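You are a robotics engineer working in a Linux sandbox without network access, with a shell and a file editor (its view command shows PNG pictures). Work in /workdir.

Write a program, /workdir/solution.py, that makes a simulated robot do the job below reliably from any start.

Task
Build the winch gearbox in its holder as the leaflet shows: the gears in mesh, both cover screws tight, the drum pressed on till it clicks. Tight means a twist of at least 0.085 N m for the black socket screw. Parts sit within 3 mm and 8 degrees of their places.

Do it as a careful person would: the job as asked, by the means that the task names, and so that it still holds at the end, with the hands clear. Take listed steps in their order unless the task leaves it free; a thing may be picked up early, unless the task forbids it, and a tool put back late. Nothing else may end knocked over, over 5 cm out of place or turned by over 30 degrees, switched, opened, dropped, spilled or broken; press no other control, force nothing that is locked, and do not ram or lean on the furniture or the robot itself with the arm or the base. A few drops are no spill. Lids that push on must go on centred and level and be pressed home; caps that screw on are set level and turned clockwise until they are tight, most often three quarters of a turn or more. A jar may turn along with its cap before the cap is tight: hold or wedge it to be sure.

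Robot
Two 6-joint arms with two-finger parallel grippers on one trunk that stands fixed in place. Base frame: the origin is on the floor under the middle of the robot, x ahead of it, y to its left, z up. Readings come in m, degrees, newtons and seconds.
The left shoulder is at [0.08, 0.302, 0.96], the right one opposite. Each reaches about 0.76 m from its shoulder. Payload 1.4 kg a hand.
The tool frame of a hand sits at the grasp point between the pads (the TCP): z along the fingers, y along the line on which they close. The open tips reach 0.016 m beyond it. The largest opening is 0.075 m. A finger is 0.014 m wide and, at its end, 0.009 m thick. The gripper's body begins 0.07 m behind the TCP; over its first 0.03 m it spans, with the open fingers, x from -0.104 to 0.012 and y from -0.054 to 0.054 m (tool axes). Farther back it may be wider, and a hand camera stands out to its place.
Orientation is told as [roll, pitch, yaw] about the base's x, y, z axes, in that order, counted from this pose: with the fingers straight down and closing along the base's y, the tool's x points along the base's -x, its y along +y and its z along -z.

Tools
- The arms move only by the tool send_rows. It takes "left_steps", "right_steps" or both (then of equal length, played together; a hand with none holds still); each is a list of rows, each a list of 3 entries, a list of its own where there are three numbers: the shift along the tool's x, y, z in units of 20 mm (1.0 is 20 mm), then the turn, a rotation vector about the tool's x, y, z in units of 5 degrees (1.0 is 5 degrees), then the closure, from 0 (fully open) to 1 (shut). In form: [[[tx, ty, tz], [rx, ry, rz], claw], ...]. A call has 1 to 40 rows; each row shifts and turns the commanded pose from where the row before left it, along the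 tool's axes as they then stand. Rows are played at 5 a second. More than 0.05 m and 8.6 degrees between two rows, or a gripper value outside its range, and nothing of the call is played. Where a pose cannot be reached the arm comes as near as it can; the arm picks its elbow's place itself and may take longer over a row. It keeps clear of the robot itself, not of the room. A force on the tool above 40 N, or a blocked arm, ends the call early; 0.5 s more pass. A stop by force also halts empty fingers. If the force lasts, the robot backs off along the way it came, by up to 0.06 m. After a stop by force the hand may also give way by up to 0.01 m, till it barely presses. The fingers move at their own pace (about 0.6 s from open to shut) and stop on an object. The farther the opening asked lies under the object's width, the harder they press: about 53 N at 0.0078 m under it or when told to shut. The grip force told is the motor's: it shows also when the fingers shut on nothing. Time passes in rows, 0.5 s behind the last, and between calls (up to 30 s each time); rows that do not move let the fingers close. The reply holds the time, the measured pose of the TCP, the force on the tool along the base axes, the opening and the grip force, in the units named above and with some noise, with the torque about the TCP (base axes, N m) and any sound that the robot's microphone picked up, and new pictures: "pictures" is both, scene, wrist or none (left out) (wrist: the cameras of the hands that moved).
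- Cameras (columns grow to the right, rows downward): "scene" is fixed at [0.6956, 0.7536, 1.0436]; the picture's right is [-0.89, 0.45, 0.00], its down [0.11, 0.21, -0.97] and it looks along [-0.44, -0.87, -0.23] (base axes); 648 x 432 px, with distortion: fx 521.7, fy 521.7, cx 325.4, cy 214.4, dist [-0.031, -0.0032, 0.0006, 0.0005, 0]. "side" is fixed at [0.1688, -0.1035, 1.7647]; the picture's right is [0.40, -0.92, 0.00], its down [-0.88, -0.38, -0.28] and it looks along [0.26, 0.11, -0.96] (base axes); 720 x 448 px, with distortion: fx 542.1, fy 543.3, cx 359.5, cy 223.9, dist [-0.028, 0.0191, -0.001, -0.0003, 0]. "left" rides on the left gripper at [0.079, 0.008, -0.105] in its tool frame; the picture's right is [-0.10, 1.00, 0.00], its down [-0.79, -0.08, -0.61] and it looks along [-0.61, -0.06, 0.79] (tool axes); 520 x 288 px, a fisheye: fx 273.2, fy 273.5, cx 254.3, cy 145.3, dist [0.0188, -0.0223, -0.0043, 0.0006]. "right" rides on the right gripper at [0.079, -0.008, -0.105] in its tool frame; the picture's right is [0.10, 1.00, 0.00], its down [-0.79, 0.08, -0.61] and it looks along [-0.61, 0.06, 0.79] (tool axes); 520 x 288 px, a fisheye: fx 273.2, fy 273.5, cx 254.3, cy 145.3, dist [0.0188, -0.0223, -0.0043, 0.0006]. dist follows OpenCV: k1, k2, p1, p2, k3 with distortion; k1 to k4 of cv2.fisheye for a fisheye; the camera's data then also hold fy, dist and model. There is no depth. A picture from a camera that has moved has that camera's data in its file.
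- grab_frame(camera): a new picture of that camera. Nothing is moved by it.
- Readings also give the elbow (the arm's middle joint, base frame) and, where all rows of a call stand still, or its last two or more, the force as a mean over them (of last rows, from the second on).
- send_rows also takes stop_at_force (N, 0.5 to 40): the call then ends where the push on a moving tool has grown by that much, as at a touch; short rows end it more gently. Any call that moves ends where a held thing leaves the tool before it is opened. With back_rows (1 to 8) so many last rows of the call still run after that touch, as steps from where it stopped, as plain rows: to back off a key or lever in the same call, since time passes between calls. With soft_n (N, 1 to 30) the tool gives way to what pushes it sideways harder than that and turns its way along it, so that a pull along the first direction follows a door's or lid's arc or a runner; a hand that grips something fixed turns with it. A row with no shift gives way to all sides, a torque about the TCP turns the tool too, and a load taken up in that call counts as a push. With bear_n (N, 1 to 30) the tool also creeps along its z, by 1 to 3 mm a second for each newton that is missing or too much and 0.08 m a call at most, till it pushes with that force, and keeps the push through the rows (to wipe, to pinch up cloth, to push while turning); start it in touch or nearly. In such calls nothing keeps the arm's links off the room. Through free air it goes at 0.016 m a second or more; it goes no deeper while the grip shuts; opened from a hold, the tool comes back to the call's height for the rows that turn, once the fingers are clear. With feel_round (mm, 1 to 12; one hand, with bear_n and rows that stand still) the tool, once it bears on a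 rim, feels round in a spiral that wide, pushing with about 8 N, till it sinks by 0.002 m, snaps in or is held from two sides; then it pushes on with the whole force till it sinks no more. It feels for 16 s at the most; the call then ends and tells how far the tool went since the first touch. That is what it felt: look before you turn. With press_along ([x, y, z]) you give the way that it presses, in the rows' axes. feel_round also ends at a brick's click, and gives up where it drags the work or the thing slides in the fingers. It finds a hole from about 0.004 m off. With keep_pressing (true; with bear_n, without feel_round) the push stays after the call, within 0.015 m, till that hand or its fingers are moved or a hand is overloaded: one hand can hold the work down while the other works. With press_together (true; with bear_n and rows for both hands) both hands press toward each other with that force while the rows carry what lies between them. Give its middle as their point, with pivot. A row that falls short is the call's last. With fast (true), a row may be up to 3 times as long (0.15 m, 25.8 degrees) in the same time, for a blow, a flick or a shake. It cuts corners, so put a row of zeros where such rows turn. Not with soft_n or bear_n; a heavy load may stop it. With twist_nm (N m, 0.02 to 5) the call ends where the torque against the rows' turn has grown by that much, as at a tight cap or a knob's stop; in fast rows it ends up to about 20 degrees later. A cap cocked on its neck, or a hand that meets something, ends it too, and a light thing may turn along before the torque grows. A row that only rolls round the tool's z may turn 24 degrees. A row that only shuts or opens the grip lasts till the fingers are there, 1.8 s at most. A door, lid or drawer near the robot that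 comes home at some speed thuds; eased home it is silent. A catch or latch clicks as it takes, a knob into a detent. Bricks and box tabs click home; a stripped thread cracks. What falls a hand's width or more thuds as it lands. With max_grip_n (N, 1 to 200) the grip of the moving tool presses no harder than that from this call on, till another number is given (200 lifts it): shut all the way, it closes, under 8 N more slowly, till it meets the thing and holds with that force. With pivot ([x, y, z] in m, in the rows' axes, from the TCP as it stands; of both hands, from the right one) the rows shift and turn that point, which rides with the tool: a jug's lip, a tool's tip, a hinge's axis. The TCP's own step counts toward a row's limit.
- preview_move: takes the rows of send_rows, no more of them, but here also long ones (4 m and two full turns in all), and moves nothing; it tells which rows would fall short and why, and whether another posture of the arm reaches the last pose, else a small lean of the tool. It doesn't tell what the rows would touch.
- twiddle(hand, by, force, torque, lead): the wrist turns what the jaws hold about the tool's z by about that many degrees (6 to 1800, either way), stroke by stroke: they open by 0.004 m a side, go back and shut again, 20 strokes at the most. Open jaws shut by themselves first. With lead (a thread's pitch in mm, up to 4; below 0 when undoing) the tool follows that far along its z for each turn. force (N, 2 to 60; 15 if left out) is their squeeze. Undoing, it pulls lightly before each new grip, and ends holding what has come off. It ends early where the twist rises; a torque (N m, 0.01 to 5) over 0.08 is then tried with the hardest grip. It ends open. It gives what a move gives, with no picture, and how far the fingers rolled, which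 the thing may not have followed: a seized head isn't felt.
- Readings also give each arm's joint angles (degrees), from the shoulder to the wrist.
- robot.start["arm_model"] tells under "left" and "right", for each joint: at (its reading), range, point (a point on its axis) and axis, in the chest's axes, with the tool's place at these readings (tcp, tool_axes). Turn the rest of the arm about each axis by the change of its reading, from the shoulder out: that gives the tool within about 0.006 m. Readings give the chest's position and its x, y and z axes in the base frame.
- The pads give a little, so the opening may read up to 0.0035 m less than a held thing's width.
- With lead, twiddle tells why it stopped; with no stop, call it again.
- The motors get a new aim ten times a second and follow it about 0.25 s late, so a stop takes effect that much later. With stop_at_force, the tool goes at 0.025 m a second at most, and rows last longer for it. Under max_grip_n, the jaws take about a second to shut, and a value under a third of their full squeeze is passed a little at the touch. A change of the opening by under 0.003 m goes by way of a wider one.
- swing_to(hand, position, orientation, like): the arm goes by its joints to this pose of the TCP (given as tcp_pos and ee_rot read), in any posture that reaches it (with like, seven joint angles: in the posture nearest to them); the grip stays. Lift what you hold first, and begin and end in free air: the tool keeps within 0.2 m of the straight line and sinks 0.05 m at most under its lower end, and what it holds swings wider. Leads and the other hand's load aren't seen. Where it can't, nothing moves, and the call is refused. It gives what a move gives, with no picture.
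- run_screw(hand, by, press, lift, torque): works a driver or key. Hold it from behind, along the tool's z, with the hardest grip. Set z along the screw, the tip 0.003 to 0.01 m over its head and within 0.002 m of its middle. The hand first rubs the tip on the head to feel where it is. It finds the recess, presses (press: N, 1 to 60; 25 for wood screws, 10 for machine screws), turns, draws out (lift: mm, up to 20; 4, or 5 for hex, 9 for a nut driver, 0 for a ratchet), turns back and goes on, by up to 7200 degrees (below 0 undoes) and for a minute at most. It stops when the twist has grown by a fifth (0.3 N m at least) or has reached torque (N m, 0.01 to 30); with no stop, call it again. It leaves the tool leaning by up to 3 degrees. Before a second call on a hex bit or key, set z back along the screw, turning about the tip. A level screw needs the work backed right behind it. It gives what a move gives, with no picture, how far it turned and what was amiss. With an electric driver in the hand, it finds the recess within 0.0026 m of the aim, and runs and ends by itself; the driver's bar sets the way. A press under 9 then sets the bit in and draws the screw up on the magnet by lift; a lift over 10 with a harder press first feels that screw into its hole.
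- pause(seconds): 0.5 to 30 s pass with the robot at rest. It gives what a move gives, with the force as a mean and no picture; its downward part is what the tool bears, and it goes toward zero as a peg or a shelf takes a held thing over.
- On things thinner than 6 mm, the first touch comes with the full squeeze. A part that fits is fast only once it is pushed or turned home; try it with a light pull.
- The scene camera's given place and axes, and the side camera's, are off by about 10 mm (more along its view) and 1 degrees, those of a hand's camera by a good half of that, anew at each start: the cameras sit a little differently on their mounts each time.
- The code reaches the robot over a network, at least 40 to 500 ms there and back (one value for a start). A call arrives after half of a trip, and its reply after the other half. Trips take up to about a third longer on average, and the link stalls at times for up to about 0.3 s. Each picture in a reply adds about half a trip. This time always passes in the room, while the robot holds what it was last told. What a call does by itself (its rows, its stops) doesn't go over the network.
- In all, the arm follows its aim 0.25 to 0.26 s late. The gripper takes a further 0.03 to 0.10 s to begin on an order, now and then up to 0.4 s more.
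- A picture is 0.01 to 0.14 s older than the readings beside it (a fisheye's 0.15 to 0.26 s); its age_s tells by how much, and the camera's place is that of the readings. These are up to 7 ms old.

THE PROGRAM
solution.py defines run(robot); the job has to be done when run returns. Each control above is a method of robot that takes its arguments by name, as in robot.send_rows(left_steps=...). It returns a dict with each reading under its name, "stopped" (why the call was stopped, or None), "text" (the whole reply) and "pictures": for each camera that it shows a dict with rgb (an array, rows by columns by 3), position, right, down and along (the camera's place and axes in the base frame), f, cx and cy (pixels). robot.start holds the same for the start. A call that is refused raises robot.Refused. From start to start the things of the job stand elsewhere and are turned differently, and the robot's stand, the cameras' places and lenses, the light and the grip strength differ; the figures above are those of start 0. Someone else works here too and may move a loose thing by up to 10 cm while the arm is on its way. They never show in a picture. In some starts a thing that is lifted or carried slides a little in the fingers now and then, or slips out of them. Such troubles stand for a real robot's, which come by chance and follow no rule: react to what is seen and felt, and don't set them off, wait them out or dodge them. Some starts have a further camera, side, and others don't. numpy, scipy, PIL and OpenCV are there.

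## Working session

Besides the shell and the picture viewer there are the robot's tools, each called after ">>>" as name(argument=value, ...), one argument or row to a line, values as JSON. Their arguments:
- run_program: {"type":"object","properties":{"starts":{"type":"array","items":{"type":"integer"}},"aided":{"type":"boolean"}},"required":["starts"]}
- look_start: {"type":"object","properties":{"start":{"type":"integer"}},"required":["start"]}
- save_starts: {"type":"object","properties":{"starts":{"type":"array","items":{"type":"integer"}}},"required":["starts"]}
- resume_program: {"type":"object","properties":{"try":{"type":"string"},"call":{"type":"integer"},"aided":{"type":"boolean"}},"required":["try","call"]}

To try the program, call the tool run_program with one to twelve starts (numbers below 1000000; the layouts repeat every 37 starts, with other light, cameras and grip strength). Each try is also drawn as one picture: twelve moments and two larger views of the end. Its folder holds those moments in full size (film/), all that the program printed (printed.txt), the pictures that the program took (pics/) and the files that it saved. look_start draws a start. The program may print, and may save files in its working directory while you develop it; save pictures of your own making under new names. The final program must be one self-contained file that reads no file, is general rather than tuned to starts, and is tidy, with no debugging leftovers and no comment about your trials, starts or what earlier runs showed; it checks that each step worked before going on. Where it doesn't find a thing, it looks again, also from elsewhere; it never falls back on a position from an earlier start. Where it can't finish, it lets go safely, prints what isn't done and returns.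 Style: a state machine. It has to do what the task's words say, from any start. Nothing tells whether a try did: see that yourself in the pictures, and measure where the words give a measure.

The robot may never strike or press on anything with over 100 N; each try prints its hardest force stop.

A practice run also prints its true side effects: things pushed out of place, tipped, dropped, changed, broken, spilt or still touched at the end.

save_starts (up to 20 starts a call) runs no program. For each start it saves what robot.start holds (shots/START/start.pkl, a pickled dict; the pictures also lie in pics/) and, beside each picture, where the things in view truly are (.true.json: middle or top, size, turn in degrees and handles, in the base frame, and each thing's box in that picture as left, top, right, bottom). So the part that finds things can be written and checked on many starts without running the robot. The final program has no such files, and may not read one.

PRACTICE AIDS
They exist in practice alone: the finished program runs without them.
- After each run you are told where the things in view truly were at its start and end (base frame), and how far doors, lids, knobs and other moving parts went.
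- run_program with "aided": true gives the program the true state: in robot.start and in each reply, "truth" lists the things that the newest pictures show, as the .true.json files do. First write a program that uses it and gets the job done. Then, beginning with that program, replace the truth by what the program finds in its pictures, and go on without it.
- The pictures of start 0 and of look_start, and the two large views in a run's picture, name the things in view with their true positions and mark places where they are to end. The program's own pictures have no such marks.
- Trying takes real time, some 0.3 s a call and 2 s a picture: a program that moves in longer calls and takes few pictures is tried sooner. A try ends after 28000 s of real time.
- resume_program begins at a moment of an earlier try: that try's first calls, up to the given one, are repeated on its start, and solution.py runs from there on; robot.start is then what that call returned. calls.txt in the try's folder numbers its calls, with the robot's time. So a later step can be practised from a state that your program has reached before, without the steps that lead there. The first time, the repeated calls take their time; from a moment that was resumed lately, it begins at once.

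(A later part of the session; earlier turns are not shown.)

```bash
cd /workdir && cat src/b_shot.py
```

```text
# --------------------------------------------------------------------------
# Pictures
# --------------------------------------------------------------------------

def sample(image, uv):
    return cv2.remap(image, uv[..., 0].astype(np.float32), uv[..., 1].astype(np.float32),
                     cv2.INTER_CUBIC, borderMode=cv2.BORDER_REPLICATE)


def disc(radius):
    return cv2.getStructuringElement(cv2.MORPH_ELLIPSE, (2 * radius + 1,) * 2)


def grown(mask, radius):
    change = cv2.dilate if radius > 0 else cv2.erode
    return change(mask.astype(np.uint8), disc(abs(radius))) > 0


def camera_pose(picture):
    u, _, v = np.linalg.svd(np.array([picture['right'], picture['down'], picture['along']]).T)
    return Pose(picture['position'], u @ v)


class Shot:
    """A picture of a hand camera, with its fisheye lens and its place."""

    def __init__(self, picture, pose):
        self.rgb = picture['rgb'].astype(np.float32)
        self.focal = np.array([picture['f'], picture.get('fy', picture['f'])])
        self.centre = np.array([picture['cx'], picture['cy']])
        self.dist = np.array(picture['dist'], float)
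        self.pose = pose
        self.tool = None
        self.located = False
        self.hidden = np.zeros(self.rgb.shape[:2], bool)
        self.mat_colour = np.array([62.0, 104.0, 92.0])

    def labels(self):
        mat = mat_mask(self.rgb) & ~self.hidden
        if mat.sum() > 3000:
            self.mat_colour = np.median(self.rgb[mat], 0)
        return colour_labels(self.rgb, self.mat_colour)

    def coloured(self, names, crop=np.s_[:]):
        return np.array([name in names for name in COLOURS])[self.labels[crop]] & ~self.hidden[crop]

    def bend(self, theta):
        k, t = self.dist, theta * theta
        return 1 + t * (k[0] + t * (k[1] + t * (k[2] + t * k[3])))

    def project(self, points):
        local = (np.asarray(points) - self.pose.p) @ self.pose.R
        r = norm(local[..., :2]) + 1e-12
        theta = np.minimum(np.arctan2(r, local[..., 2]), 1.4)
        return local[..., :2] * (theta * self.bend(theta) / r)[..., None] * self.focal + self.centre

    def rays(self, uv):
        """Directions in the camera's own axes."""
        m = (np.asarray(uv, float) - self.centre) / self.focal
        theta = r = norm(m) + 1e-12
        for _ in range(6):
            theta = r / self.bend(theta)
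        return np.concatenate([m * (np.sin(theta) / r)[..., None], np.cos(theta)[..., None]], -1)

    def on_level(self, uv, z):
        d = self.rays(uv) @ self.pose.R.T
        return self.pose.p + d * ((z - self.pose.p[2]) / np.minimum(d[..., 2], -0.02))[..., None]

    def shows(self, uv, margin=3):
        """Which pixels lie in the picture and not behind the gripper."""
        h, w = self.hidden.shape
        u, v = np.rint(uv[..., 0]).astype(int), np.rint(uv[..., 1]).astype(int)
        inside = (u >= margin) & (u < w - margin) & (v >= margin) & (v < h - margin)
        return inside & ~self.hidden[np.clip(v, 0, h - 1), np.clip(u, 0, w - 1)]

    def paint(self, solids):
        """Mask of convex solids, each given by points on it."""
        mask = np.zeros(self.hidden.shape, np.uint8)
        for points in solids:
            hull = cv2.convexHull(np.rint(self.project(points) * 8).astype(np.int32))
            cv2.fillConvexPoly(mask, hull, 1, shift=3)
        return mask > 0

    def across(self, points, tangents):
        """Pixels of points on edges, and the directions across those edges."""
        uv = self.project(points)
        along = unit(self.project(points + tangents * 1e-4) - uv)
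        return uv, np.c_[along[:, 1], -along[:, 0]]

    def edges(self, uv, normals, reach, image=None, sign=0):
        """Offset along each normal to the clearest edge within reach, and its contrast."""
        image = self.rgb if image is None else image
        t = np.arange(-reach - 1, reach + 1.01, 0.5)
        line = uv[:, None] + normals[:, None] * t[None, :, None]
        aside = np.c_[-normals[:, 1], normals[:, 0]][:, None]
        strip = sum(sample(image, line + aside * a) for a in (-0.8, 0, 0.8)) / 3
        step = (strip[:, 2:] - strip[:, :-2]).reshape(len(uv), len(t) - 2, -1)
        size = norm(step) * (step.sum(2) * np.reshape(sign, (-1, 1)) >= 0)
        i = np.argmax(size[:, 1:-1] * np.exp(-(t[2:-2] / reach) ** 2 / 2), 1) + 1
        a, b, c = (size[np.arange(len(i)), i + k] for k in (-1, 0, 1))
        peak = np.clip((a - c) / np.minimum(a - 2 * b + c, -1e-6), -1, 1) / 4
        return t[1:-1][i] + peak, b * (b >= a) * (b >= c)


def mat_mask(rgb):
    r, g, b = cv2.split(cv2.GaussianBlur(rgb, (0, 0), 1.0) + 2)
    return (g > 1.15 * r) & (g > 0.93 * b) & (g > 30) & (b > 0.55 * g)


# Colours relative to the mat's: log of red over green, log of blue over green, log of the
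# brightness; then how much each of these varies.
COLOURS = {
    'mat': (0.03, 0.00, 0.00, 0.08, 0.04, 0.35),
    'table': (0.62, -0.14, 0.40, 0.07, 0.06, 0.35),
    'beech': (0.69, -0.31, 0.25, 0.06, 0.08, 0.45),
    'glass': (0.26, 0.12, 0.12, 0.07, 0.035, 0.20),
    'white': (0.46, 0.07, 0.55, 0.07, 0.05, 0.50),
    'grey': (0.46, 0.17, -0.25, 0.07, 0.06, 0.25),
    'black': (0.30, 0.12, -1.30, 0.25, 0.15, 0.42),
    'bronze': (0.75, -0.70, -0.10, 0.13, 0.28, 0.60),
    'orange': (1.07, -0.60, 0.00, 0.12, 0.25, 0.50),
    'red': (1.45, 0.07, -0.10, 0.20, 0.10, 0.50),
    'blue': (0.05, 0.80, 0.00, 0.14, 0.15, 0.50),
    'purple': (0.69, 0.66, 0.30, 0.10, 0.17, 0.45),
    'dusk': (0.60, 0.55, -1.10, 0.10, 0.20, 0.35),
}


def colour_labels(rgb, mat_colour):
    """For each pixel, the number of the likeliest of COLOURS. The darker half of a black thing's blur is black."""
    r, g, b = cv2.split(np.log((cv2.GaussianBlur(rgb, (0, 0), 0.7) + 3) / np.float32(mat_colour + 3)))
    features = (r - g, b - g, (r + g + b) / 3)
    costs = [sum(((f - c[k]) / c[k + 3]) ** 2 + 2 * np.log(c[k + 3]) for k, f in enumerate(features))
             for c in COLOURS.values()]
    labels, black, light = np.argmin(costs, 0).astype(np.uint8), list(COLOURS).index('black'), np.exp(features[2])
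    dark = light < 0.6 * cv2.erode(light, disc(3)) + 0.4 * cv2.dilate(light, disc(3))
    labels[dark & grown(labels == black, 2) & np.isin(list(COLOURS), ('mat', 'table', 'beech'))[labels]] = black
    return labels


def grid_points(shot):
    """Pixels on the mat's lines, and the directions across those lines."""
    on_mat = grown(mat_mask(shot.rgb) & ~shot.hidden, -3)
    on_mat[:3] = on_mat[-3:] = on_mat[:, :3] = on_mat[:, -3:] = False
    light = cv2.GaussianBlur(np.log(shot.rgb @ np.float32([0.4, 0.4, 0.2]) + 8), (0, 0), 1.1)
    gx, gy, xx, yy, xy = (cv2.Sobel(light, cv2.CV_32F, a, b) / (8 if a + b == 1 else 4)
                          for a, b in ((1, 0), (0, 1), (2, 0), (0, 2), (1, 1)))
    half = np.hypot((xx - yy) / 2, xy)
    sharp, flat = (xx + yy) / 2 - half, (xx + yy) / 2 + half
    angle = np.arctan2(-2 * xy, yy - xx) / 2
    t = -(gx * np.cos(angle) + gy * np.sin(angle)) / np.minimum(sharp, -1e-6)
    du, dv = t * np.cos(angle), t * np.sin(angle)
    ridge = on_mat & (sharp < -0.006) & (abs(du) < 0.55) & (abs(dv) < 0.55) & (abs(flat) < -0.6 * sharp)
    weight = np.where(on_mat & (sharp < 0), sharp * sharp, 0)
    c, s = (cv2.GaussianBlur(weight * f(2 * angle), (0, 0), 1.8)[ridge] for f in (np.cos, np.sin))
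    v, u = np.nonzero(ridge)
    angle = np.arctan2(s, c) / 2
    return np.c_[u + du[ridge], v + dv[ridge]], np.c_[np.cos(angle), np.sin(angle)]


def locate_on_grid(shot, sigma):
    """The camera's pose that puts the mat's lines on multiples of GRID, and its covariance.

    sigma is how far off shot.pose may be (three radians, three metres). The fit starts on a
    patch and grows from there. None if the lines do not agree on a pose.
    """
    uv, normals = grid_points(shot)
    prior = shot.pose
    spots = shot.on_level(uv, MAT)
    run = unit(shot.on_level(uv + normals[:, ::-1] * [-1, 1], MAT) - spots)
    keep = (norm(spots - prior.p) < 0.4) & (unit(spots - prior.p)[:, 2] < -0.3) & (abs(run).max(1) > 0.93)
    if keep.sum() < 120:
        return None
    uv, normals, spots, run = uv[keep], normals[keep], spots[keep], run[keep]
    rays, axis = shot.rays(uv), (abs(run[:, 0]) > abs(run[:, 1])).astype(int)
    rows = np.arange(len(uv))
    pixel = abs((shot.on_level(uv + normals, MAT) - spots)[rows, axis]) + 1e-5
    stiffness = np.diag(1 / np.square(sigma))

    seeds = spots[::max(1, len(spots) // 60)]
    patches = norm(spots[None] - seeds[:, None]) < 0.035
    waves = np.array([(patches & (axis == k)) @ np.exp(2j * np.pi * spots[:, k] / GRID) for k in (0, 1)])
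    merit = abs(waves).min(0)
    best = None
    for _ in range(5):
        seed = np.argmax(merit)
        merit[norm(seeds - seeds[seed]) < 0.04] *= 0.3
        pose = prior.shifted(at(-np.angle(waves[:, seed]) * GRID / 2 / np.pi, 0))
        away = norm(spots - seeds[seed])
        for radius in (35, 35, 45, 55, 70, 85, 100, 130, 170, 220, 500, 999, 999, 999, 999):
            d = rays @ pose.R.T
            arm = d * ((MAT - pose.p[2]) / d[:, 2])[:, None]
            miss = wrap((pose.p + arm)[rows, axis], GRID) / pixel
            slope = np.eye(3)[axis] - np.outer(d[rows, axis] / d[:, 2], UP)
            J = np.c_[cross(arm, slope), slope] / pixel[:, None]
            scale = 0.7 if radius == 999 else np.maximum(2 * MM / pixel, 0.7)
            weight = (away < radius * MM) / (1 + (miss / scale) ** 2) ** 2
            H = (J.T * weight) @ J + stiffness
            pose = pose.nudged(-np.linalg.solve(H, J.T @ (weight * miss) + stiffness @ pose.minus(prior)))
        share = np.mean(abs(miss) < 0.7)
        if best is None or share > best[0]:
            best = share, pose, np.linalg.inv(H)
        if share > 0.8:
            break
    share, pose, covariance = best
    if share < 0.6:
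        return None
    return pose.shifted(at(-np.round((pose.p - prior.p) / GRID) * GRID, 0)), covariance


# --------------------------------------------------------------------------
# The gripper's shape, in the tool frame
# --------------------------------------------------------------------------

OPENING = 0.075
TIP = 12.5 * MM                     # how far the fingertips reach beyond the TCP
BACK = 7 * MM                       # the fingers' face toward the camera
FINGER_Z = np.array([12.5, 4.5, -3.5, -11.5, -19.5, -33.5, -48.5, -59, -72]) * MM
FINGER_THICK = np.array([2.06, 3.47, 4.92, 6.23, 9.05, 15.0, 21.2, 26, 27]) * MM
FINGER_FRONT = np.array([[7, -0.7, 12.5], [-3.5, -0.66, 12.5], [-13.85, -0.48, 2.5], [-22.5, -0.12, -7.5],
                         [-31.4, 0.54, -17.5], [-40.8, 1.2, -27.5], [-68, 2, -47], [-104, 3, -57],
                         [-104, 3, -72]]) * MM


def finger_outline(width):
    """Points and tangents on the outline of both open fingers, as their camera sees it."""
    def outer(z):
        return np.c_[np.full(len(z), BACK), np.interp(-z, -FINGER_Z, FINGER_THICK), z]

    def front(s):
        return np.array([np.interp(s, range(len(FINGER_FRONT)), c) for c in FINGER_FRONT.T]).T

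    z, s = np.linspace(11, -48, 30) * MM, np.linspace(0.2, 5, 25)
    points = np.r_[outer(z), front(s), [[BACK, 0.7 * MM, TIP]] * 3] + [0, width / 2, 0]
    tangents = unit(np.r_[outer(z - MM) - outer(z + MM), front(s - 0.05) - front(s + 0.05), [[0, 1, 0]] * 3])
    return np.r_[points, points * [1, -1, 1]], np.r_[tangents, -tangents * [1, -1, 1]]


def finger_sections(width):
    """The four corners of each finger at each height of FINGER_Z."""
    front = np.interp(-FINGER_Z, -FINGER_FRONT[1:, 2], FINGER_FRONT[1:, 0])
    one = np.array([[[x, width / 2 + y, z] for x in (BACK, f) for y in (-0.6 * MM, t)]
                    for z, t, f in zip(FINGER_Z, FINGER_THICK, front)])
    return one, one * [1, -1, 1]


def gripper_mask(shot, tool, width):
    solids = [tool @ finger[k:k + 2].reshape(-1, 3)
              for finger in finger_sections(width) for k in range(len(FINGER_Z) - 1)]
    solids += [tool @ np.array([[x, y + dy, z] for x in (0.012, -0.104) for dy in (0, 0.02)
                                for z in (-0.064, -0.09)]) for y in np.arange(-0.07, 0.06, 0.02)]
    return grown(shot.paint(solids), 2)


def camera_on_tool(pictures, nominal, width):
    """Where the camera truly sits on the tool, from the fingers' outline in its pictures."""
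    points, tangents = finger_outline(width)
    shots = [Shot(picture, nominal) for picture in pictures]
    view = shots[0]
    light = np.mean([cv2.GaussianBlur(np.log(s.rgb.max(2) + 10), (0, 0), 2) for s in shots], 0)

    def contrast(shift):
        view.pose = nominal.shifted(shift)
        uv, normals = view.across(points, tangents)
        outside, inside = sample(light, np.stack([uv + 3 * normals, uv - 3 * normals]))
        return np.clip(outside - inside, -0.4, 0.4).sum()

    steps = np.arange(-12, 13) * 2 * MM
    shifts = np.stack(np.meshgrid(steps, steps[4:-4], steps), -1).reshape(-1, 3)
    pose = nominal.shifted(max(shifts[norm(shifts) < 0.028], key=contrast))
    stiffness = np.diag(1 / np.square([0.007] * 3 + [0.008] * 3))
    for reach in (6, 4, 3, 2, 2, 2):
        view.pose = pose
        uv, normals = view.across(points, tangents)
        J = np.zeros((len(uv), 6))
        for k in range(6):
            view.pose = pose.nudged(np.eye(6)[k] * 1e-5)
            J[:, k] = ((view.project(points) - uv) * normals).sum(1) / 1e-5
        H, g = stiffness.copy(), -stiffness @ pose.minus(nominal)
        for shot in shots:
            offset, strength = shot.edges(uv, normals, reach, sign=1)
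            weight = np.clip(strength / 20, 0, 1) ** 2 / (1 + (offset * 4 / reach) ** 2) * 8 / len(shots)
            H += (J.T * weight) @ J
            g += J.T @ (weight * offset)
        pose = pose.nudged(np.linalg.solve(H, g))
    return pose
```

```bash
cd /workdir; ls dev; ls v/*.pkl | tr '\n' ' '; cat dev/ds.py dev/t_sv.py dev/surveys.py; cat runs/044_start103/pics/264_right.json; nproc
```

```text
bench_at.py
det.py
ds.py
ed.py
harness.py
heldset.py
hunts.py
inhand.py
jobdev.py
lib.py
meas.py
mock.py
pecks.py
prev.py
replay.py
seen.py
shadow.py
shots.py
survey.py
surveys.py
t_cmd.py
t_cmd2.py
t_det.py
t_fall.py
t_find.py
t_held.py
t_lab.py
t_loc.py
t_plan.py
t_slide.py
t_sv.py
t_tr.py
tc.py
tp.py
tr.py
truthbench.py
wig.py
zoom.py
v/022_start13.pkl v/022_start17.pkl v/022_start18.pkl v/022_start21.pkl v/022_start23.pkl v/022_start25.pkl v/022_start27.pkl v/022_start30.pkl v/022_start35.pkl v/022_start4.pkl v/022_start7.pkl v/022_start9.pkl v/a022_start13.pkl v/a022_start17.pkl v/a022_start18.pkl v/a022_start21.pkl v/a022_start23.pkl v/a022_start25.pkl v/a022_start27.pkl v/a022_start30.pkl v/a022_start35.pkl v/a022_start4.pkl v/a022_start7.pkl v/a022_start9.pkl v/bench_038_start27_35.pkl v/bench_038_start65_89.pkl v/bench_039_start65_35.pkl v/bench_039_start72_452.pkl v/bench_041_start12_277.pkl v/col.pkl v/ds_027_start2.pkl v/ds_028_start2.pkl v/ds_028_start29.pkl v/ds_030_start2.pkl v/ds_030_start29.pkl v/ds_031_start2.pkl v/ds_032_start1.pkl v/ds_033_start41.pkl v/ds_033_start42.pkl v/ds_033_start46.pkl v/ds_033_start50.pkl v/ds_034_start83.pkl v/ds_035_start76.pkl v/ds_035_start77.pkl v/ds_035_start81.pkl v/ds_035_start84.pkl v/ds_036_start16.pkl v/ds_036_start23.pkl v/ds_036_start27.pkl v/ds_036_start8.pkl v/ds_038_start25.pkl v/ds_038_start27.pkl v/ds_038_start38.pkl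 v/ds_038_start54.pkl v/ds_038_start58.pkl v/ds_038_start72.pkl v/ds_039_start38.pkl v/ds_039_start65.pkl v/ds_041_start14.pkl v/ds_041_start19.pkl v/ds_041_start20.pkl v/ds_041_start24.pkl v/ds_041_start26.pkl v/ds_041_start29.pkl v/ds_041_start6.pkl v/ds_042_start30.pkl v/ds_042_start31.pkl v/ds_042_start36.pkl v/ds_043_start172.pkl v/ds_043_start179.pkl v/ds_043_start180.pkl v/ev_032_start1.pkl v/ev_033_start41.pkl v/ev_033_start42.pkl v/ev_033_start46.pkl v/ev_033_start50.pkl v/mv_032_start1.pkl v/pecks.pkl v/sv_038_start15.pkl v/sv_038_start25.pkl v/sv_038_start27.pkl v/sv_038_start38.pkl v/sv_038_start54.pkl v/sv_038_start58.pkl v/sv_038_start65.pkl v/sv_038_start72.pkl v/sv_039_start22.pkl v/sv_039_start27.pkl v/sv_039_start33.pkl v/sv_039_start34.pkl v/sv_039_start38.pkl v/sv_039_start54.pkl v/sv_039_start65.pkl v/sv_039_start72.pkl v/sv_041_start12.pkl v/sv_041_start14.pkl v/sv_041_start19.pkl v/sv_041_start20.pkl v/sv_041_start24.pkl v/sv_041_start26.pkl v/sv_041_start29.pkl v/sv_041_start6.pkl v/sv_042_start30.pkl v/sv_042_start31.pkl v/sv_042_start32.pkl v/sv_042_start36.pkl v/sv_043_start149.pkl v/sv_043_start154.pkl v/sv_043_start160.pkl v/sv_043_start162.pkl v/sv_043_start168.pkl v/sv_043_start172.pkl v/sv_043_start176.pkl v/sv_043_start178.pkl v/sv_043_start179.pkl v/sv_043_start180.pkl v/sv_043_start183.pkl v/sv_043_start184.pkl from lib import *
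NAMES={'bush':'bush','short shaft':'short steel','long shaft':'long steel','spacer':'spacer','orange gear':'orange','pinion':'pinion','blue gear':'blue','cover':'gearbox cover','screw':'socket screw','drum':'drum','case':'gearbox case'}
def load(*runs):
    out=[]
    for run in runs:
        D=pickle.load(open(f'/workdir/v/ds_{run}.pkl','rb')); S=[]
        for d in D['shots']:
            s=Shot.__new__(Shot); s.__dict__=dict(d); s.rgb=d['rgb'].astype(np.float32); s.hidden=np.unpackbits(d['hidden']).reshape(288,520)>0; s.mat_colour=np.array([62.,104,92]); s.run=run
            for k in ('pose','tool','thing','held','case'): setattr(s,k,d[k] and Pose(*d[k]))
            s.step=d['step'] and Step(*(('fit',)+tuple(d['step']))[-5:]); S.append(s)
        c0=[np.array(t['centre'])-s.case.p for s in S for t in s.truth or [] if 'gearbox case' in t['name'] and s.case]
        shift=at(np.mean(c0[:12],0),0)
        for s in S: s.shift=shift
        out+=S
    return out
def true_of(s,kind,near):
    c=[t for t in s.truth or [] if NAMES[kind] in t['name']]
    if not c: return None
    t=min(c,key=lambda t:norm(np.array(t['centre'])-s.shift-near))
    return np.array(t['centre'])-s.shift-UP*(SHAPES[kind].height/2), t['tilt']
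def mm(v): return np.round(np.asarray(v)*1e3,1)
def load_bench(name):
    D=pickle.load(open(f'/workdir/v/bench_{name}.pkl','rb')); B=Bench(); Q=lambda p: p and Pose(*p)
    B.loose,B.fitted=([Thing(k,Q(p)) for k,p in D[n]] for n in ('loose','fitted'))
    B.case,B.block,B.rest=Q(D['case']),Q(D['block']),Q(D['rest']); B.ground,B.mat,B.bare=D['ground'],D['mat'],D['bare']; B.table=grown(grown(B.bare,25),-25)&(B.ground==0)
    class F: start=D['start']
    A=[]
    for h,m,t in D['arms']:
        a=Arm(F,h); a.mount=Q(m); a.correction.terms=t; A.append(a)
    S=[]
    for d in D['shots']:
        s=Shot.__new__(Shot); s.__dict__=dict(d); s.rgb=d['rgb'].astype(np.float32); s.hidden=np.unpackbits(d['hidden']).reshape(288,520)>0
        s.pose,s.tool=Q(d['pose']),Q(d['tool']); S.append(s)
    return B,A,S
def load_survey(run):
    D=pickle.load(open(f'/workdir/v/sv_{run}.pkl','rb')); S=[]; case=Pose(*D['case'])
    for d in D['shots']:
        s=Shot.__new__(Shot); s.__dict__=dict(d); s.rgb=d['rgb'].astype(np.float32); s.hidden=np.unpackbits(d['hidden']).reshape(288,520)>0; s.mat_colour=np.array([62.,104,92])
        s.pose,s.tool=Pose(*d['pose']),Pose(*d['tool']); S.append(s)
    T=[dict(t) for t in D['truth'] if 'centre' in t]; shift=at([np.array(t['centre']) for t in T if 'gearbox case' in t['name']][0]-case.p,0)
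    for t in T: t['centre']=np.array(t['centre'])-shift
    return S,case,T
# t_sv.py RUN... : Bench.read on recorded surveys, against the truth
import sys,time,os; sys.path.insert(0,'/workdir/dev')
from ds import *
import lib
WANT=[s.kind for s in LEAFLET if s.work=='fit']
for run in sys.argv[1:]:
    S,case,T=load_survey(run); B=Bench(); B.case=case; t0=time.time(); B.read(S,WANT); o=f'{run} {time.time()-t0:.0f}s'
    for th in B.loose:
        d,t=min(((norm((th.middle-t['centre'])[:2]),t) for t in T if 'cover' not in t['name'] or th.kind=='cover'),key=lambda x:x[0])
        if NAMES[th.kind] not in t['name'] or d>.008 or th.upright!=(t['tilt']<10): o+=f' | {th.kind} {th.lean:.0f} {mm(th.middle[:2])} is {t["name"][-12:]} {t["tilt"]} {d*1e3:.0f}'
    for k in set(WANT):
        if len(B.of_kind(k))<WANT.count(k): o+=' MISSING '+k
    print(o,flush=True)
    if os.environ.get('V'):
        for t in T:
            if 'spacer' in t['name'] or 'socket screw' in t['name']:
                P=t['centre']; o=f'     {t["name"][-6:]} {t["tilt"]} {mm(P)}'; V=[v for v in S if v.shows(v.project(P))]; N=nearest_views(S,P[None])
                o+=f' {len(V)} {[int(norm(v.pose.p-P)*1e3) for v in N]}'
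                for k,lean in (('spacer',0),('screw',0),('screw',75)):
                    if not N: continue
                    z=TABLE if P[2]<.752 else TABLE+.016
                    st=[centred(N[0],th.on_level(z)) for th in bearings(k,P,[lean])]; g=max(st,key=lambda th:.8*edge_share(S,th)+.6*match(V,th))
                    o+=f' | {k[:2]}{lean} e{edge_share(S,g):.2f} m{match(V,g):.2f} = {.8*edge_share(S,g)+.6*match(V,g):.2f}'
                    g=climb(N,g,False); o+=f' c{match(N,g)+edge_share(N,g):.2f}'
                print(o,flush=True)
# surveys.py RUN... : pickles the shots of the first survey with the truth
import sys,os,pickle,glob,numpy as np
for run in sys.argv[1:]:
    d=f'/workdir/runs/{run}'; LOG=[]; f=open(d+'/log.pkl','rb')
    while len(LOG)<60:
        try: LOG.append(pickle.load(f))
        except EOFError: break
    os.makedirs('/tmp/rp_'+run,exist_ok=True); os.chdir('/tmp/rp_'+run)
    G={'__name__':'sol'}; exec(compile(open(d+'/solution.py').read(),'sol','exec'),G)
    class Stop(BaseException): pass
    class R:
        class Refused(Exception): pass
        start=LOG[0][2]; i=0
        def __getattr__(s,n):
            def f(**k):
                s.i+=1; assert LOG[s.i][0]==n,(s.i,n); return LOG[s.i][2]
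            return f
    G['show']=lambda *a,**k:None; r=R(); SH=[]
    def read(self,shots,wanted): SH[:]=shots; raise Stop
    G['Bench'].read=read
    try: G['run'](r)
    except Stop: pass
    if not SH: print(run,'none'); continue
    P=lambda p: p and (p.p.copy(),p.R.copy()); T={}
    for n,k,o in LOG[:r.i+1]:
        for t in o.get('truth') or []: T[(t['name'],tuple(np.round(np.array(t.get('centre',[0,0,0]))[:2],2)))]=t
    pickle.dump(dict(case=P(G['JOB'].bench.case),truth=list(T.values()),shots=[dict(rgb=s.rgb.astype(np.uint8),focal=s.focal,centre=s.centre,dist=s.dist,pose=P(s.pose),tool=P(s.tool),hidden=np.packbits(s.hidden),located=s.located) for s in SH]),open(f'/workdir/v/sv_{run}.pkl','wb')); print(run,len(SH),flush=True)
{"position": [0.4037, -0.0585, 0.8894], "right": [0.9862, 0.1647, 0.0175], "down": [0.1217, -0.7923, 0.5979], "along": [0.1123, -0.5875, -0.8013], "f": 273.2, "cx": 254.3, "cy": 145.3, "fy": 273.5, "dist": [0.0188, -0.0223, -0.0043, 0.0006], "model": "fisheye", "age_s": 0.237}2
```

```bash
cd /workdir && cat src/g_plan.py
```

```text
# --------------------------------------------------------------------------
# How to take a part, where to put it, and the way there
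# --------------------------------------------------------------------------

# A step of the leaflet: the work, the part, its place along the case, and the heights over the
# table at which its foot enters and at which it is seated. Both screws have to be in their
# threads before one of them clamps the cover.
Step = collections.namedtuple('Step', 'work kind place entry seat')
LEAFLET = [Step(work, kind, place, entry * MM, seat * MM) for work, kind, place, entry, seat in (
    *(('fit', 'bush', place, 16, 8) for place in (IN, OUT, MID)),
    *(('fit', 'short shaft', place, 21.5, 7.5) for place in (IN, MID)),
    ('fit', 'long shaft', OUT, 21.5, 7.5),
    ('fit', 'spacer', OUT, 65.5, 21.5),
    ('fit', 'orange gear', MID, 50.5, 21.5),
    ('fit', 'pinion', IN, 50.5, 21.5),
    ('fit', 'blue gear', OUT, 65.5, 30.5),
    ('fit', 'cover', 0, 65.5, 42),
    *(('fit', 'screw', place, 48, 42) for place in SCREW_HOLES),
    ('start', 'screw', SCREW_HOLES[1], 48, 42),
    *(('tighten', 'screw', place, 48, 42) for place in SCREW_HOLES),
    ('fit', 'drum', OUT, 65.5, 52))]

# How far over a part's foot the fingertips end, its width there, and the least and the most
# that the fingers may lean when it is fitted.
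Grip = collections.namedtuple('Grip', 'height width least most')
GRIPS = {kind: Grip(height * MM, width * MM, *leans) for kind, height, width, *leans in (
    ('bush', 7.7, 17, -15, 15), ('short shaft', 31, 6, -50, 50), ('long shaft', 46, 6, -50, 50),
    ('spacer', 2, 11, -4, 15), ('orange gear', 10.5, 18, -4, 15), ('pinion', 10.5, 11, -4, 15),
    ('blue gear', 2, 48, -4, 15), ('cover', 1, 54, -4, 15), ('screw', 10.7, 10, -15, 25), ('drum', 8, 30, -8, 15))}
# The same for parts on their side or head, with the fingertips a little under that point of the axis.
LYING_GRIPS = {kind: Grip(height * MM, width * MM, -lean, lean) for kind, height, width, lean in (
    ('bush', 6.7, 17, 0), ('short shaft', 35, 6, 50), ('long shaft', 50, 6, 50), ('spacer', 1.5, 11, 0),
    ('pinion', 1.5, 18, 0), ('screw', 11.5, 10, 35), ('drum', 17, 30, 0))}
ON_SHAFT = ('spacer', 'orange gear', 'pinion', 'blue gear', 'cover', 'drum')
STEADY_TILT = 8                     # at about this lean, a load from below does not bend the wrist
TILTS = (STEADY_TILT, 12, 15, 20, 25, 30, 40, 47, 50), (4, 0, -4, -8, -14)
TRUNK_SHADE = 0.165                 # short of this x, the trunk is in a hand camera's view
EASY = 10 * MM                      # the reach to spare at poses that need not be exact
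LET_GO = 7 * MM                     # how much wider than a part the fingers open to leave it
ROUND_HEAD = 20 * MM                # the opening with which they go round a screw's head


def lying(thing):
    return thing.lean > 45 and thing.kind in LYING_GRIPS


def grip_of(thing):
    return (LYING_GRIPS if lying(thing) else GRIPS)[thing.kind]


def grip_point(thing):
    """Where a part is gripped, in its own frame. The cover is held by the hole that meets its shaft first."""
    return at((0, (OUT + 5 * MM) * (thing.kind == 'cover')), grip_of(thing).height)


def may_lean(thing, tilt):
    return grip_of(thing).least - 1 < tilt < grip_of(thing).most + 1


def grasp_of(thing, yaw, tilt, roll=0.0, shallow=False):
    """The tool's pose for gripping a thing, with the heading counted from the thing's own."""
    grip, slope = grip_of(thing), np.sin(np.radians(abs(roll)))
    point = thing.pose @ grip_point(thing)
    if lying(thing):
        point[2] = max(point[2] - (2 if shallow else 4.5) * MM, thing.underside + 0.3 * MM)
    else:
        point[2] = max(point[2], TABLE + 1.2 * MM + (grip.width / 2 + 14 * MM) * slope,
                       shallow * (thing.underside + thing.shape.height - 4.5 * MM))
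    return tips_at(point, attitude(thing.pose.yaw + yaw, tilt, roll))


def between_pads(thing, tool):
    """The pose in the tool frame that a part takes once the pads have squeezed it."""
    held, point = tool.inv() @ thing.pose, grip_point(thing)
    R = held.R
    for k in (2, 1) if thing.kind == 'cover' else (2,):
        R = turn(cross(R[:, k], unit(R[:, k] * [1, 0, 1]))) @ R
    return Pose((held @ point) * [1, 0, 1] - R @ point, R)


def swivel(arm, pose):
    """The tool's heading, counted from the direction in which the arm reaches out."""
    out = pose.p - arm_base(arm.hand)
    return wrap(pose.yaw - np.degrees(np.arctan2(out[1], out[0])))


def clear_view(arm, relief, pose, points):
    """To which of the points the camera has a clear line with the tool at this pose."""
    eye = pose @ arm.mount.p
    return relief.seen(eye, points) & (eye[0] > TRUNK_SHADE)


def rate(arm, relief, pose, widths, rise, sight):
    """How good a pose is by reach, room and the view of the points sight; -inf if impossible."""
    if abs(swivel(arm, pose)) > 125 or posture(arm.hand, pose)[2] < -0.025:
        return -np.inf
    if any(norm(pose.p - other.p) < 0.015 and angle_between(pose.R, other.R) < 20 for other in arm.barred):
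        return -np.inf
    spare = arm.spare(pose, rise)
    room = relief.room(pose, *widths) if spare > 3 * MM else 0
    if not room:
        return -np.inf
    view = clear_view(arm, relief, pose.shifted(UP * rise / 2), sight).mean()
    across = max(0, -SIDE[arm.hand] * pose.p[1])
    return (min(spare / 0.03, 1) - (min(spare - 0.016, 0) / 0.008) ** 2 + min(np.log(room), 1.8) + 2 * view
            - (swivel(arm, pose) / 110) ** 2 / 2 - 5 * across)


class Plan:
    """Which arm takes a thing and how, and the pose in which the thing is to be left."""

    def __init__(self, arm, thing, angles, opening):
        self.arm, self.thing, self.angles, self.opening = arm, thing, angles, opening
        self.width = grip_of(thing).width
        self.merit = self.goal = self.step = None
        self.blind = False          # whether the hand won't see the thing well as it takes it

    def grasp(self):
        return grasp_of(self.thing, *self.angles)

    def held(self):
        return between_pads(self.thing, self.grasp())

    def stretched(self):
        """Whether the arm is so nearly straight at the grasp that it is unsteady."""
        grasp = self.grasp()
        return self.arm.spare(grasp.shifted(0.022 * unit(at(grasp.p - arm_base(self.arm.hand), 0)))) < 0


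def best(plans):
    return max((plan for plan in plans if plan and plan.merit > -np.inf), key=lambda plan: plan.merit, default=None)


def rim_of(thing):
    """Points around a thing where it is gripped."""
    return ring(grip_of(thing).width / 2, 0, 8)[0] + thing.pose @ np.maximum(grip_point(thing), (-1, -1, 3 * MM))


def sides_of(thing):
    """The headings, counted from its own, from which a thing has to be taken; only None if any will do."""
    return (-90, 90) if thing.kind == 'cover' else (0, 180) if 8 < thing.lean < 172 else (None,)


def plan_grasp(arm, thing, relief, side, tilt, roll=0, askew=False, shallow=False):
    """The best way for this arm to take the thing from this side with this lean of the fingers, or None."""
    width, sight = grip_of(thing).width, rim_of(thing)
    if side is None:
        ways = [(yaw, 0) for yaw in range(-180, 180, 6 if askew else 12)]
    else:
        skews = (0,) if not askew else range(-25, 26, 5) if thing.kind == 'cover' else range(-45, 46, 15)
        ways = [(side + skew, abs(skew)) for skew in skews]
    for spread in (14 * MM, 8 * MM, 4 * MM)[:2 if thing.upright else 3]:
        plans = []
        for yaw, skew in ways:
            across = (width + 14 * MM * np.sin(np.radians(skew))) / np.cos(np.radians(skew))
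            plan = Plan(arm, thing, (yaw, tilt, roll, shallow), min(across + spread, OPENING))
            grasp = plan.grasp()
            steady = grasp.R @ attitude(0, STEADY_TILT)[2]
            slant = np.degrees(np.arccos(np.clip(steady @ thing.pose.R[:, 2], -1, 1)))
            plan.merit = (rate(arm, relief, grasp, (width, plan.opening), 0.02, sight)
                          - 0.04 * (slant + skew + 2 * abs(roll)) - shallow + 50 * spread)
            plans.append(plan)
        plan = best(plans)
        if plan:
            in_view = clear_view(arm, relief, plan.grasp().shifted(UP * 0.01), sight).mean()
            plan.blind = not thing.upright or in_view < 0.7
            return plan
    return None


def slide(arm, pose):
    """How far the joints let the hand slide outward at this pose, for each length that it is held back from sinking."""
    points, axes, _ = posture(arm.hand, pose)
    shoulder, wrist = (-cross(axes[k], pose.p - points[k])[2] for k in (1, 3))
    return 2.1 + 14 * wrist - 4 * shoulder


def plan_goal(plan, held, goals, rise, relief):
    """The merit and the pose of the best of these goals for a part that is held so."""
    arm, widths = plan.arm, (plan.width, plan.width + LET_GO)
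    sight = ring(5 * MM, min(rise, 0.01), 8)[0] + goals[0].p
    goals = [goal for goal in goals if abs(swivel(arm, goal @ held.inv())) < 88] or goals
    return max(((rate(arm, relief, goal @ held.inv(), widths, rise, sight), goal) for goal in goals),
               key=lambda rated: rated[0])


def plan_fitting(arms, bench, thing, step, daring=False):
    """The best way to take a thing straight to its seat, or None. A daring one has little room or reach to spare."""
    around = bench.relief([thing])
    within = bench.relief([thing] + bench.at_place(step.place))
    seats = [bench.case @ Pose([0, step.place, step.seat + 0.7 * MM], spin(yaw))
             for yaw in range(0, 360, 360 if thing.kind == 'cover' else 12)]
    if daring:
        around, within = around.daring(), within.daring()
    plans = []
    for arm, side, tilts in itertools.product(arms, sides_of(thing), TILTS):
        for tilt in (tilt for tilt in tilts if may_lean(thing, tilt - thing.lean)):
            plan = plan_grasp(arm, thing, around, side, tilt)
            if plan and (daring or not plan.stretched()) and may_lean(thing, (seats[0] @ plan.held().inv()).tilt):
                merit, plan.goal = plan_goal(plan, plan.held(), seats, step.entry - step.seat + 0.015, within)
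                if thing.kind in ON_SHAFT + ('bush',):
                    merit -= 1.5 * abs(slide(arm, plan.goal @ plan.held().inv())) ** 1.5
                plan.merit, plan.step = plan.merit + merit, step
                if plan.merit > -np.inf and any(p.arm is arm and p.merit > plan.merit for p in plans):
                    break
                plans.append(plan)
    return best(plans)


def free_spots(bench, thing, relief):
    """Some places on the mat with room for the thing and the fingers, the handiest first."""
    taken = (relief.layers[1][::2, ::2] > 0) | ~bench.mat
    free = cv2.distanceTransform(np.uint8(~taken), cv2.DIST_L2, 5)[::4, ::4] * CELL
    spots = CELLS[::4, ::4] + UP * TABLE
    need = min(thing.shape.radius, CASE_HALF[0]) + 0.012
    out = np.min([norm(spots[..., :2] - arm_base(hand)[:2]) for hand in HANDS], 0)
    handy = 0.4 if thing.upright else 0.5
    cost = 3 * abs(out - handy) + norm(spots - thing.pose.p) - 6 * np.minimum(free, need + 0.035)
    kept = []
    for spot in spots[free > need][np.argsort(cost[free > need])]:
        if len(kept) < 14 and all(norm(spot - other) > 0.03 for other in kept):
            kept.append(spot)
    return kept


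def leaving(plan, held):
    """The pose over the origin in which to let go of a part, so that it rests as upright as it can."""
    width = plan.width + LET_GO

    def rated(R):
        part = Thing(plan.thing.kind, Pose([0, 0, 0], R)).on_level(0)
        drop = max(0, (headroom(width) - (part.pose @ held.inv() @ gripper_skin(width))[:, 2]).max() + 0.2 * MM)
        rest = part.rested().lean
        return rest + abs(part.lean - rest) + 3 * drop / MM, part.pose.shifted(UP * drop)

    turns = [np.eye(3)] + [attitude(0, tilt) @ held.R for tilt in range(-50 if plan.thing.kind in SHAFTS else -28, 46)]
    return min(map(rated, turns), key=lambda option: option[0])[1]


def stands_up(thing, pose):
    return Thing(thing.kind, pose).rested().upright


def places_aside(plan, held, bench, relief):
    """Poses on free places of the mat in which to leave a part that is held so.

    One that stays on its side is turned with its foot away from the arm.
    """
    left, skin = leaving(plan, held), plan.thing.shape.skin()
    for spot in free_spots(bench, plan.thing, relief):
        goals = [Pose(spot + left.p, spin(yaw) @ left.R) for yaw in range(-180, 180, 15)]
        goals = [goal for goal in goals if relief.lift(goal @ skin) < 0.5 * MM
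                 and (goal.R[2, 2] > 0.7 or goal.R[:2, 2] @ (spot - arm_base(plan.arm.hand))[:2] < 0.02)]
        if goals:
            merit, goal = plan_goal(plan, held, goals, 0.02, relief)
            if merit > -np.inf:
                yield goal


def plans_aside(arms, bench, thing):
    """Ways to set a thing down on a free place of the mat, with a few places for each of a few grasps."""
    relief = bench.relief([thing])
    straight = [(tilt,) for tilt in sum(TILTS, (-21,))]
    askew = list(itertools.product((-20, -10, 20, 30, 40, 45, 50), (-10, -5, 0, 5, 10), [True]))
    shallow = [(tilt, 0, True, True) for tilt, in straight]
    for around, ways in ((relief, straight), (relief, askew), (relief.daring(), askew + shallow)):
        plans = filter(None, (plan_grasp(arm, thing, around, side, *way)
                              for arm in arms for side in sides_of(thing) for way in ways))
        tried = []
        for plan in sorted(plans, key=lambda plan: (not stands_up(thing, leaving(plan, plan.held())), -plan.merit)):
            grasp = plan.grasp()
            if len(tried) < 4 and all(arm is not plan.arm or angle_between(R, grasp.R) > 25 for arm, R in tried):
                tried.append((plan.arm, grasp.R))
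                for plan.goal in itertools.islice(places_aside(plan, plan.held(), bench, relief), 6):
                    yield copy.copy(plan)


def plan_staging(arms, bench, thing, step):
    """A way to set a thing down where it can be taken up for its step; failing that, where it can be stood up."""
    def fits(bench, there):
        return plan_fitting(arms, bench, there, step)

    def rises(bench, there):
        return any(stands_up(there, plan.goal) for plan in itertools.islice(plans_aside(arms, bench, there), 1))

    plans = []
    for suits in (fits,) if thing.upright else (fits, rises):
        for plan in plans[:] or itertools.islice(plans_aside(arms, bench, thing), 24):
            plans.append(plan)
            there = Thing(thing.kind, plan.goal).rested()
            if suits(bench.with_moved(thing, there), there):
                return plan
    return next((plan for plan in plans if not thing.upright and norm(plan.goal.p - thing.pose.p) > 0.05), None)


def plan_step(arms, bench, step):
    """The next thing to do for a step of the leaflet, or None."""
    things = bench.of_kind(step.kind)
    things = [thing for thing in things if covers(bench.case, HOLDER_HALF, thing.middle)] or things
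    for rider in bench.loose if step.kind == 'cover' else ():
        if rider.underside > things[0].underside + MM and covers(things[0].pose, CASE_HALF + 8 * MM, rider.middle):
            return next(plans_aside(arms, bench, rider), None)
    reversible = [thing for thing in things if thing.kind in REVERSIBLE and not thing.upright]
    for planner in (plan_fitting, plan_staging, functools.partial(plan_fitting, daring=True)):
        for choice in (things, reversible):
            plan = best(planner(arms, bench, thing, step) for thing in choice)
            if plan:
                return plan
            for thing in reversible:
                thing.reverse()
    return None


def framed(arm, pose, points, side=1.1):
    """Which of the points are in the camera's picture, and not behind the open fingers."""
    x, y, z = ((pose @ arm.mount).inv() @ points).T
    return (abs(x) < side * z) & (-0.42 * z < y) & (y < np.where(abs(x) < 0.12 * z, 0.25, -0.08) * z)


def viewpoints(arm, bench, relief, point):
    """Free poses from which the camera looks at a point, each after its merit. The mat's grid has to show as well."""
    ahead, grid = -swivel(arm, Pose(point)), CELLS[::10, ::10][bench.mat[::10, ::10]] + UP * MAT
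    for yaw, tilt in itertools.product(range(-100, 101, 20), (0, -15, 20)):
        R = attitude(ahead + yaw, tilt)
        line_of_sight = R @ arm.mount.R @ unit(np.array([0, -0.22, 1]))
        for away in (0.18, 0.21, 0.25):
            place = point - line_of_sight * away - R @ arm.mount.p
            pose = within_reach(arm, Pose(np.maximum(place, (PORCH, -1, 0)), R), 2 * EASY)
            if (framed(arm, pose, point, 0.6) and arm.spare(pose) > 0
                    and relief.lift(pose @ gripper_skin(OPENING)) < -0.012):
                squares = (framed(arm, pose, grid) & (norm(grid - pose.p) < 0.25)).sum()
                yield (min(squares / 25, 1.5) - 8 * norm(pose @ arm.mount.p - point) - (yaw / 110) ** 2 / 2
                       - 0.01 * abs(tilt) - 5 * max(0, -SIDE[arm.hand] * pose.p[1])), pose
                break


def plan_views(arms, bench, thing):
    """An arm, and two poses from which it has the thing in clear view from different sides."""
    relief, options = bench.relief([thing]), []
    for arm in arms:
        views = [(merit + 3 * clear_view(arm, relief, pose, rim_of(thing)).mean(), pose)
                 for merit, pose in viewpoints(arm, bench, relief, thing.middle)]
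        options += [(a[0] + b[0] + min(abs(wrap(a[1].yaw - b[1].yaw)), 80) / 50, arm, [a[1], b[1]])
                    for a, b in itertools.combinations(views, 2)]
    if not options:
        raise Trouble(f'there is no view of the {thing.kind}')
    return max(options, key=lambda option: option[0])[1:]


def plan_search(arm, bench, relief, point):
    """Poses that show the table around a point, each one most of what those before have not."""
    spots = CELLS[::4, ::4][bench.table[::4, ::4] & (norm(CELLS[::4, ::4] - at(point, 0)) < 0.16)]
    spots[:, 2] = relief.under(spots, 1) + 3 * MM
    odds = 1 / (1 + (norm((spots - point)[:, :2]) / 0.03) ** 3)
    views = [(merit, pose, (framed(arm, pose, spots) & clear_view(arm, relief, pose, spots))
              * np.minimum(1, (0.2 / norm(spots - pose @ arm.mount.p)) ** 2))
             for corner in CORNERS
             for merit, pose in viewpoints(arm, bench, relief, at(point[:2] + 0.03 * corner, TABLE))]
    while views:
        gains = [shown @ odds / (odds.sum() + 1e-9) + 0.08 * merit for merit, _, shown in views]
        _, pose, shown = views.pop(np.argmax(gains))
        odds *= 1 - 0.8 * shown
        yield pose


def within_reach(arm, pose, margin=4 * MM):
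    """The pose, drawn toward the middle of the arm's range till it has this much to spare."""
    base = arm_base(arm.hand)
    middle = at(base + 0.33 * unit(unit(at(pose.p - base, 0)) + [0.5, 0, 0]), min(pose.p[2] + 0.02, TABLE + 0.14))
    for _ in range(12):
        lack = margin - arm.spare(pose)
        if lack < 0:
            break
        pose = pose.shifted(unit(middle - pose.p) * min(lack + 2 * MM, 0.03))
    return pose


def between(arm, start, goal):
    """Poses on the line from start to goal, between which the wrist turns the way that it can."""
    turns = swivel(arm, start), swivel(arm, goal)
    leans = np.array([[start.tilt, start.roll], [goal.tilt, goal.roll]])
    count = 2 + int(max(norm(goal.p - start.p) / 0.035, norm(leans[1] - leans[0]) / 6,
                        (abs(turns[1] - turns[0]) + abs(wrap(goal.yaw - turns[1] - start.yaw + turns[0]))) / 9))
    for share in np.linspace(0, 1, count):
        point = start.p + (goal.p - start.p) * share
        yaw = turns[0] + (turns[1] - turns[0]) * share - swivel(arm, Pose(point))
        yield Pose(point, attitude(yaw, *(leans[0] + (leans[1] - leans[0]) * share)))


def way_over(arm, start, goal, relief, skin, margin):
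    """Poses on a level way from over start to over goal, on which the skin clears everything.

    Close to the trunk the hand does not turn: it goes straight out from there, and straight in.
    """
    porches = [pose.shifted([max(0, PORCH - pose.p[0]) * (pose.p[2] < TRUNK[:, 2].max()), 0, 0])
               for pose in (start, goal)]
    course = [start, *between(arm, *porches), goal]
    level = TABLE
    for _ in range(3):
        poses = [within_reach(arm, Pose(at(pose.p, max(pose.p[2], level)), pose.R), margin) for pose in course]
        lacks = [relief.lift(pose @ skin) + 0.012 for pose in poses]
        if max(lacks) < MM:
            break
        level = max(max(level, pose.p[2]) + lack for pose, lack in zip(poses, lacks) if lack > 0)
    return poses


def way_up(arm, pose, level):
    """Poses from this one up to a level, as straight as the arm's reach allows, in growing steps."""
    poses, step = [pose], 4 * MM
    while (height := pose.p[2] + step) < level:
        pose = Pose(at(poses[-1].p, height), pose.R)
        poses.append(within_reach(arm, pose))
        step = min(1.3 * step, 0.018)
    return poses


def head_grasp(point, yaw, gap=2.5 * MM):
    """The tool's pose for turning a screw at this point by its head, with the fingertips so far over the cover."""
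    return Pose(at(point, TABLE + POST_TOP + Cover.height + gap + HEEL[2]), attitude(yaw, 0))


def plan_turning(arms, bench, screw):
    """The arm, and the headings from and to which its upright fingers can turn a screw clockwise."""
    relief, widths = bench.relief([screw]), (GRIPS['screw'].width, ROUND_HEAD + 2 * MM)
    point = head_grasp(screw.pose.p, 0).p
    yaws, options = np.arange(-130, 131, 10), []
    for arm in arms:
        ahead = -swivel(arm, Pose(point))
        merits = [rate(arm, relief, head_grasp(point, ahead + yaw), widths, 0.02, point[None]) for yaw in yaws]
        options += [(min(merits[k:k + count]) + 0.5 * count, arm, ahead + yaws[k + count - 1], ahead + yaws[k])
                    for count in range(4, 14) for k in range(len(yaws) - count + 1)]
    merit, *plan = max(options, key=lambda option: option[0])
    if merit == -np.inf:
        raise Trouble('there is no room to turn the screw')
    return plan


class Hunt:
    """Where a hole may lie around its measured place, given where a part did not go in."""
    SPOTS = np.stack(np.meshgrid(*[np.arange(-16, 17) * 0.25 * MM] * 2, [0], indexing='ij'), -1)[:, :, 0]
    CAPTURE = 0.9 * MM

    def __init__(self, yaw, doubt):
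        """The pads centre a part from the sides, so there is more doubt along the heading yaw."""
        local = self.SPOTS @ spin(yaw) / doubt
        self.odds = np.exp(-norm(local / (1, 0.7, 1)) ** 2 / 2) + 0.08 * np.exp(-norm(local / (2.5, 1.5, 1)) ** 2 / 2)

    def missed(self, offset):
        self.odds *= 1 - 0.85 * np.exp(-(norm(self.SPOTS - at(offset, 0)) / self.CAPTURE) ** 4)

    def chances(self):
        return cv2.GaussianBlur(self.odds, (0, 0), 2.4).ravel()

    def best(self):
        return self.SPOTS.reshape(-1, 3)[self.chances().argmax()]

    def promising(self, offset):
        away, chances = norm(self.SPOTS - at(offset, 0)).ravel(), self.chances()
        return away.min() < MM and chances[away.argmin()] > 0.45 * chances.max()
```

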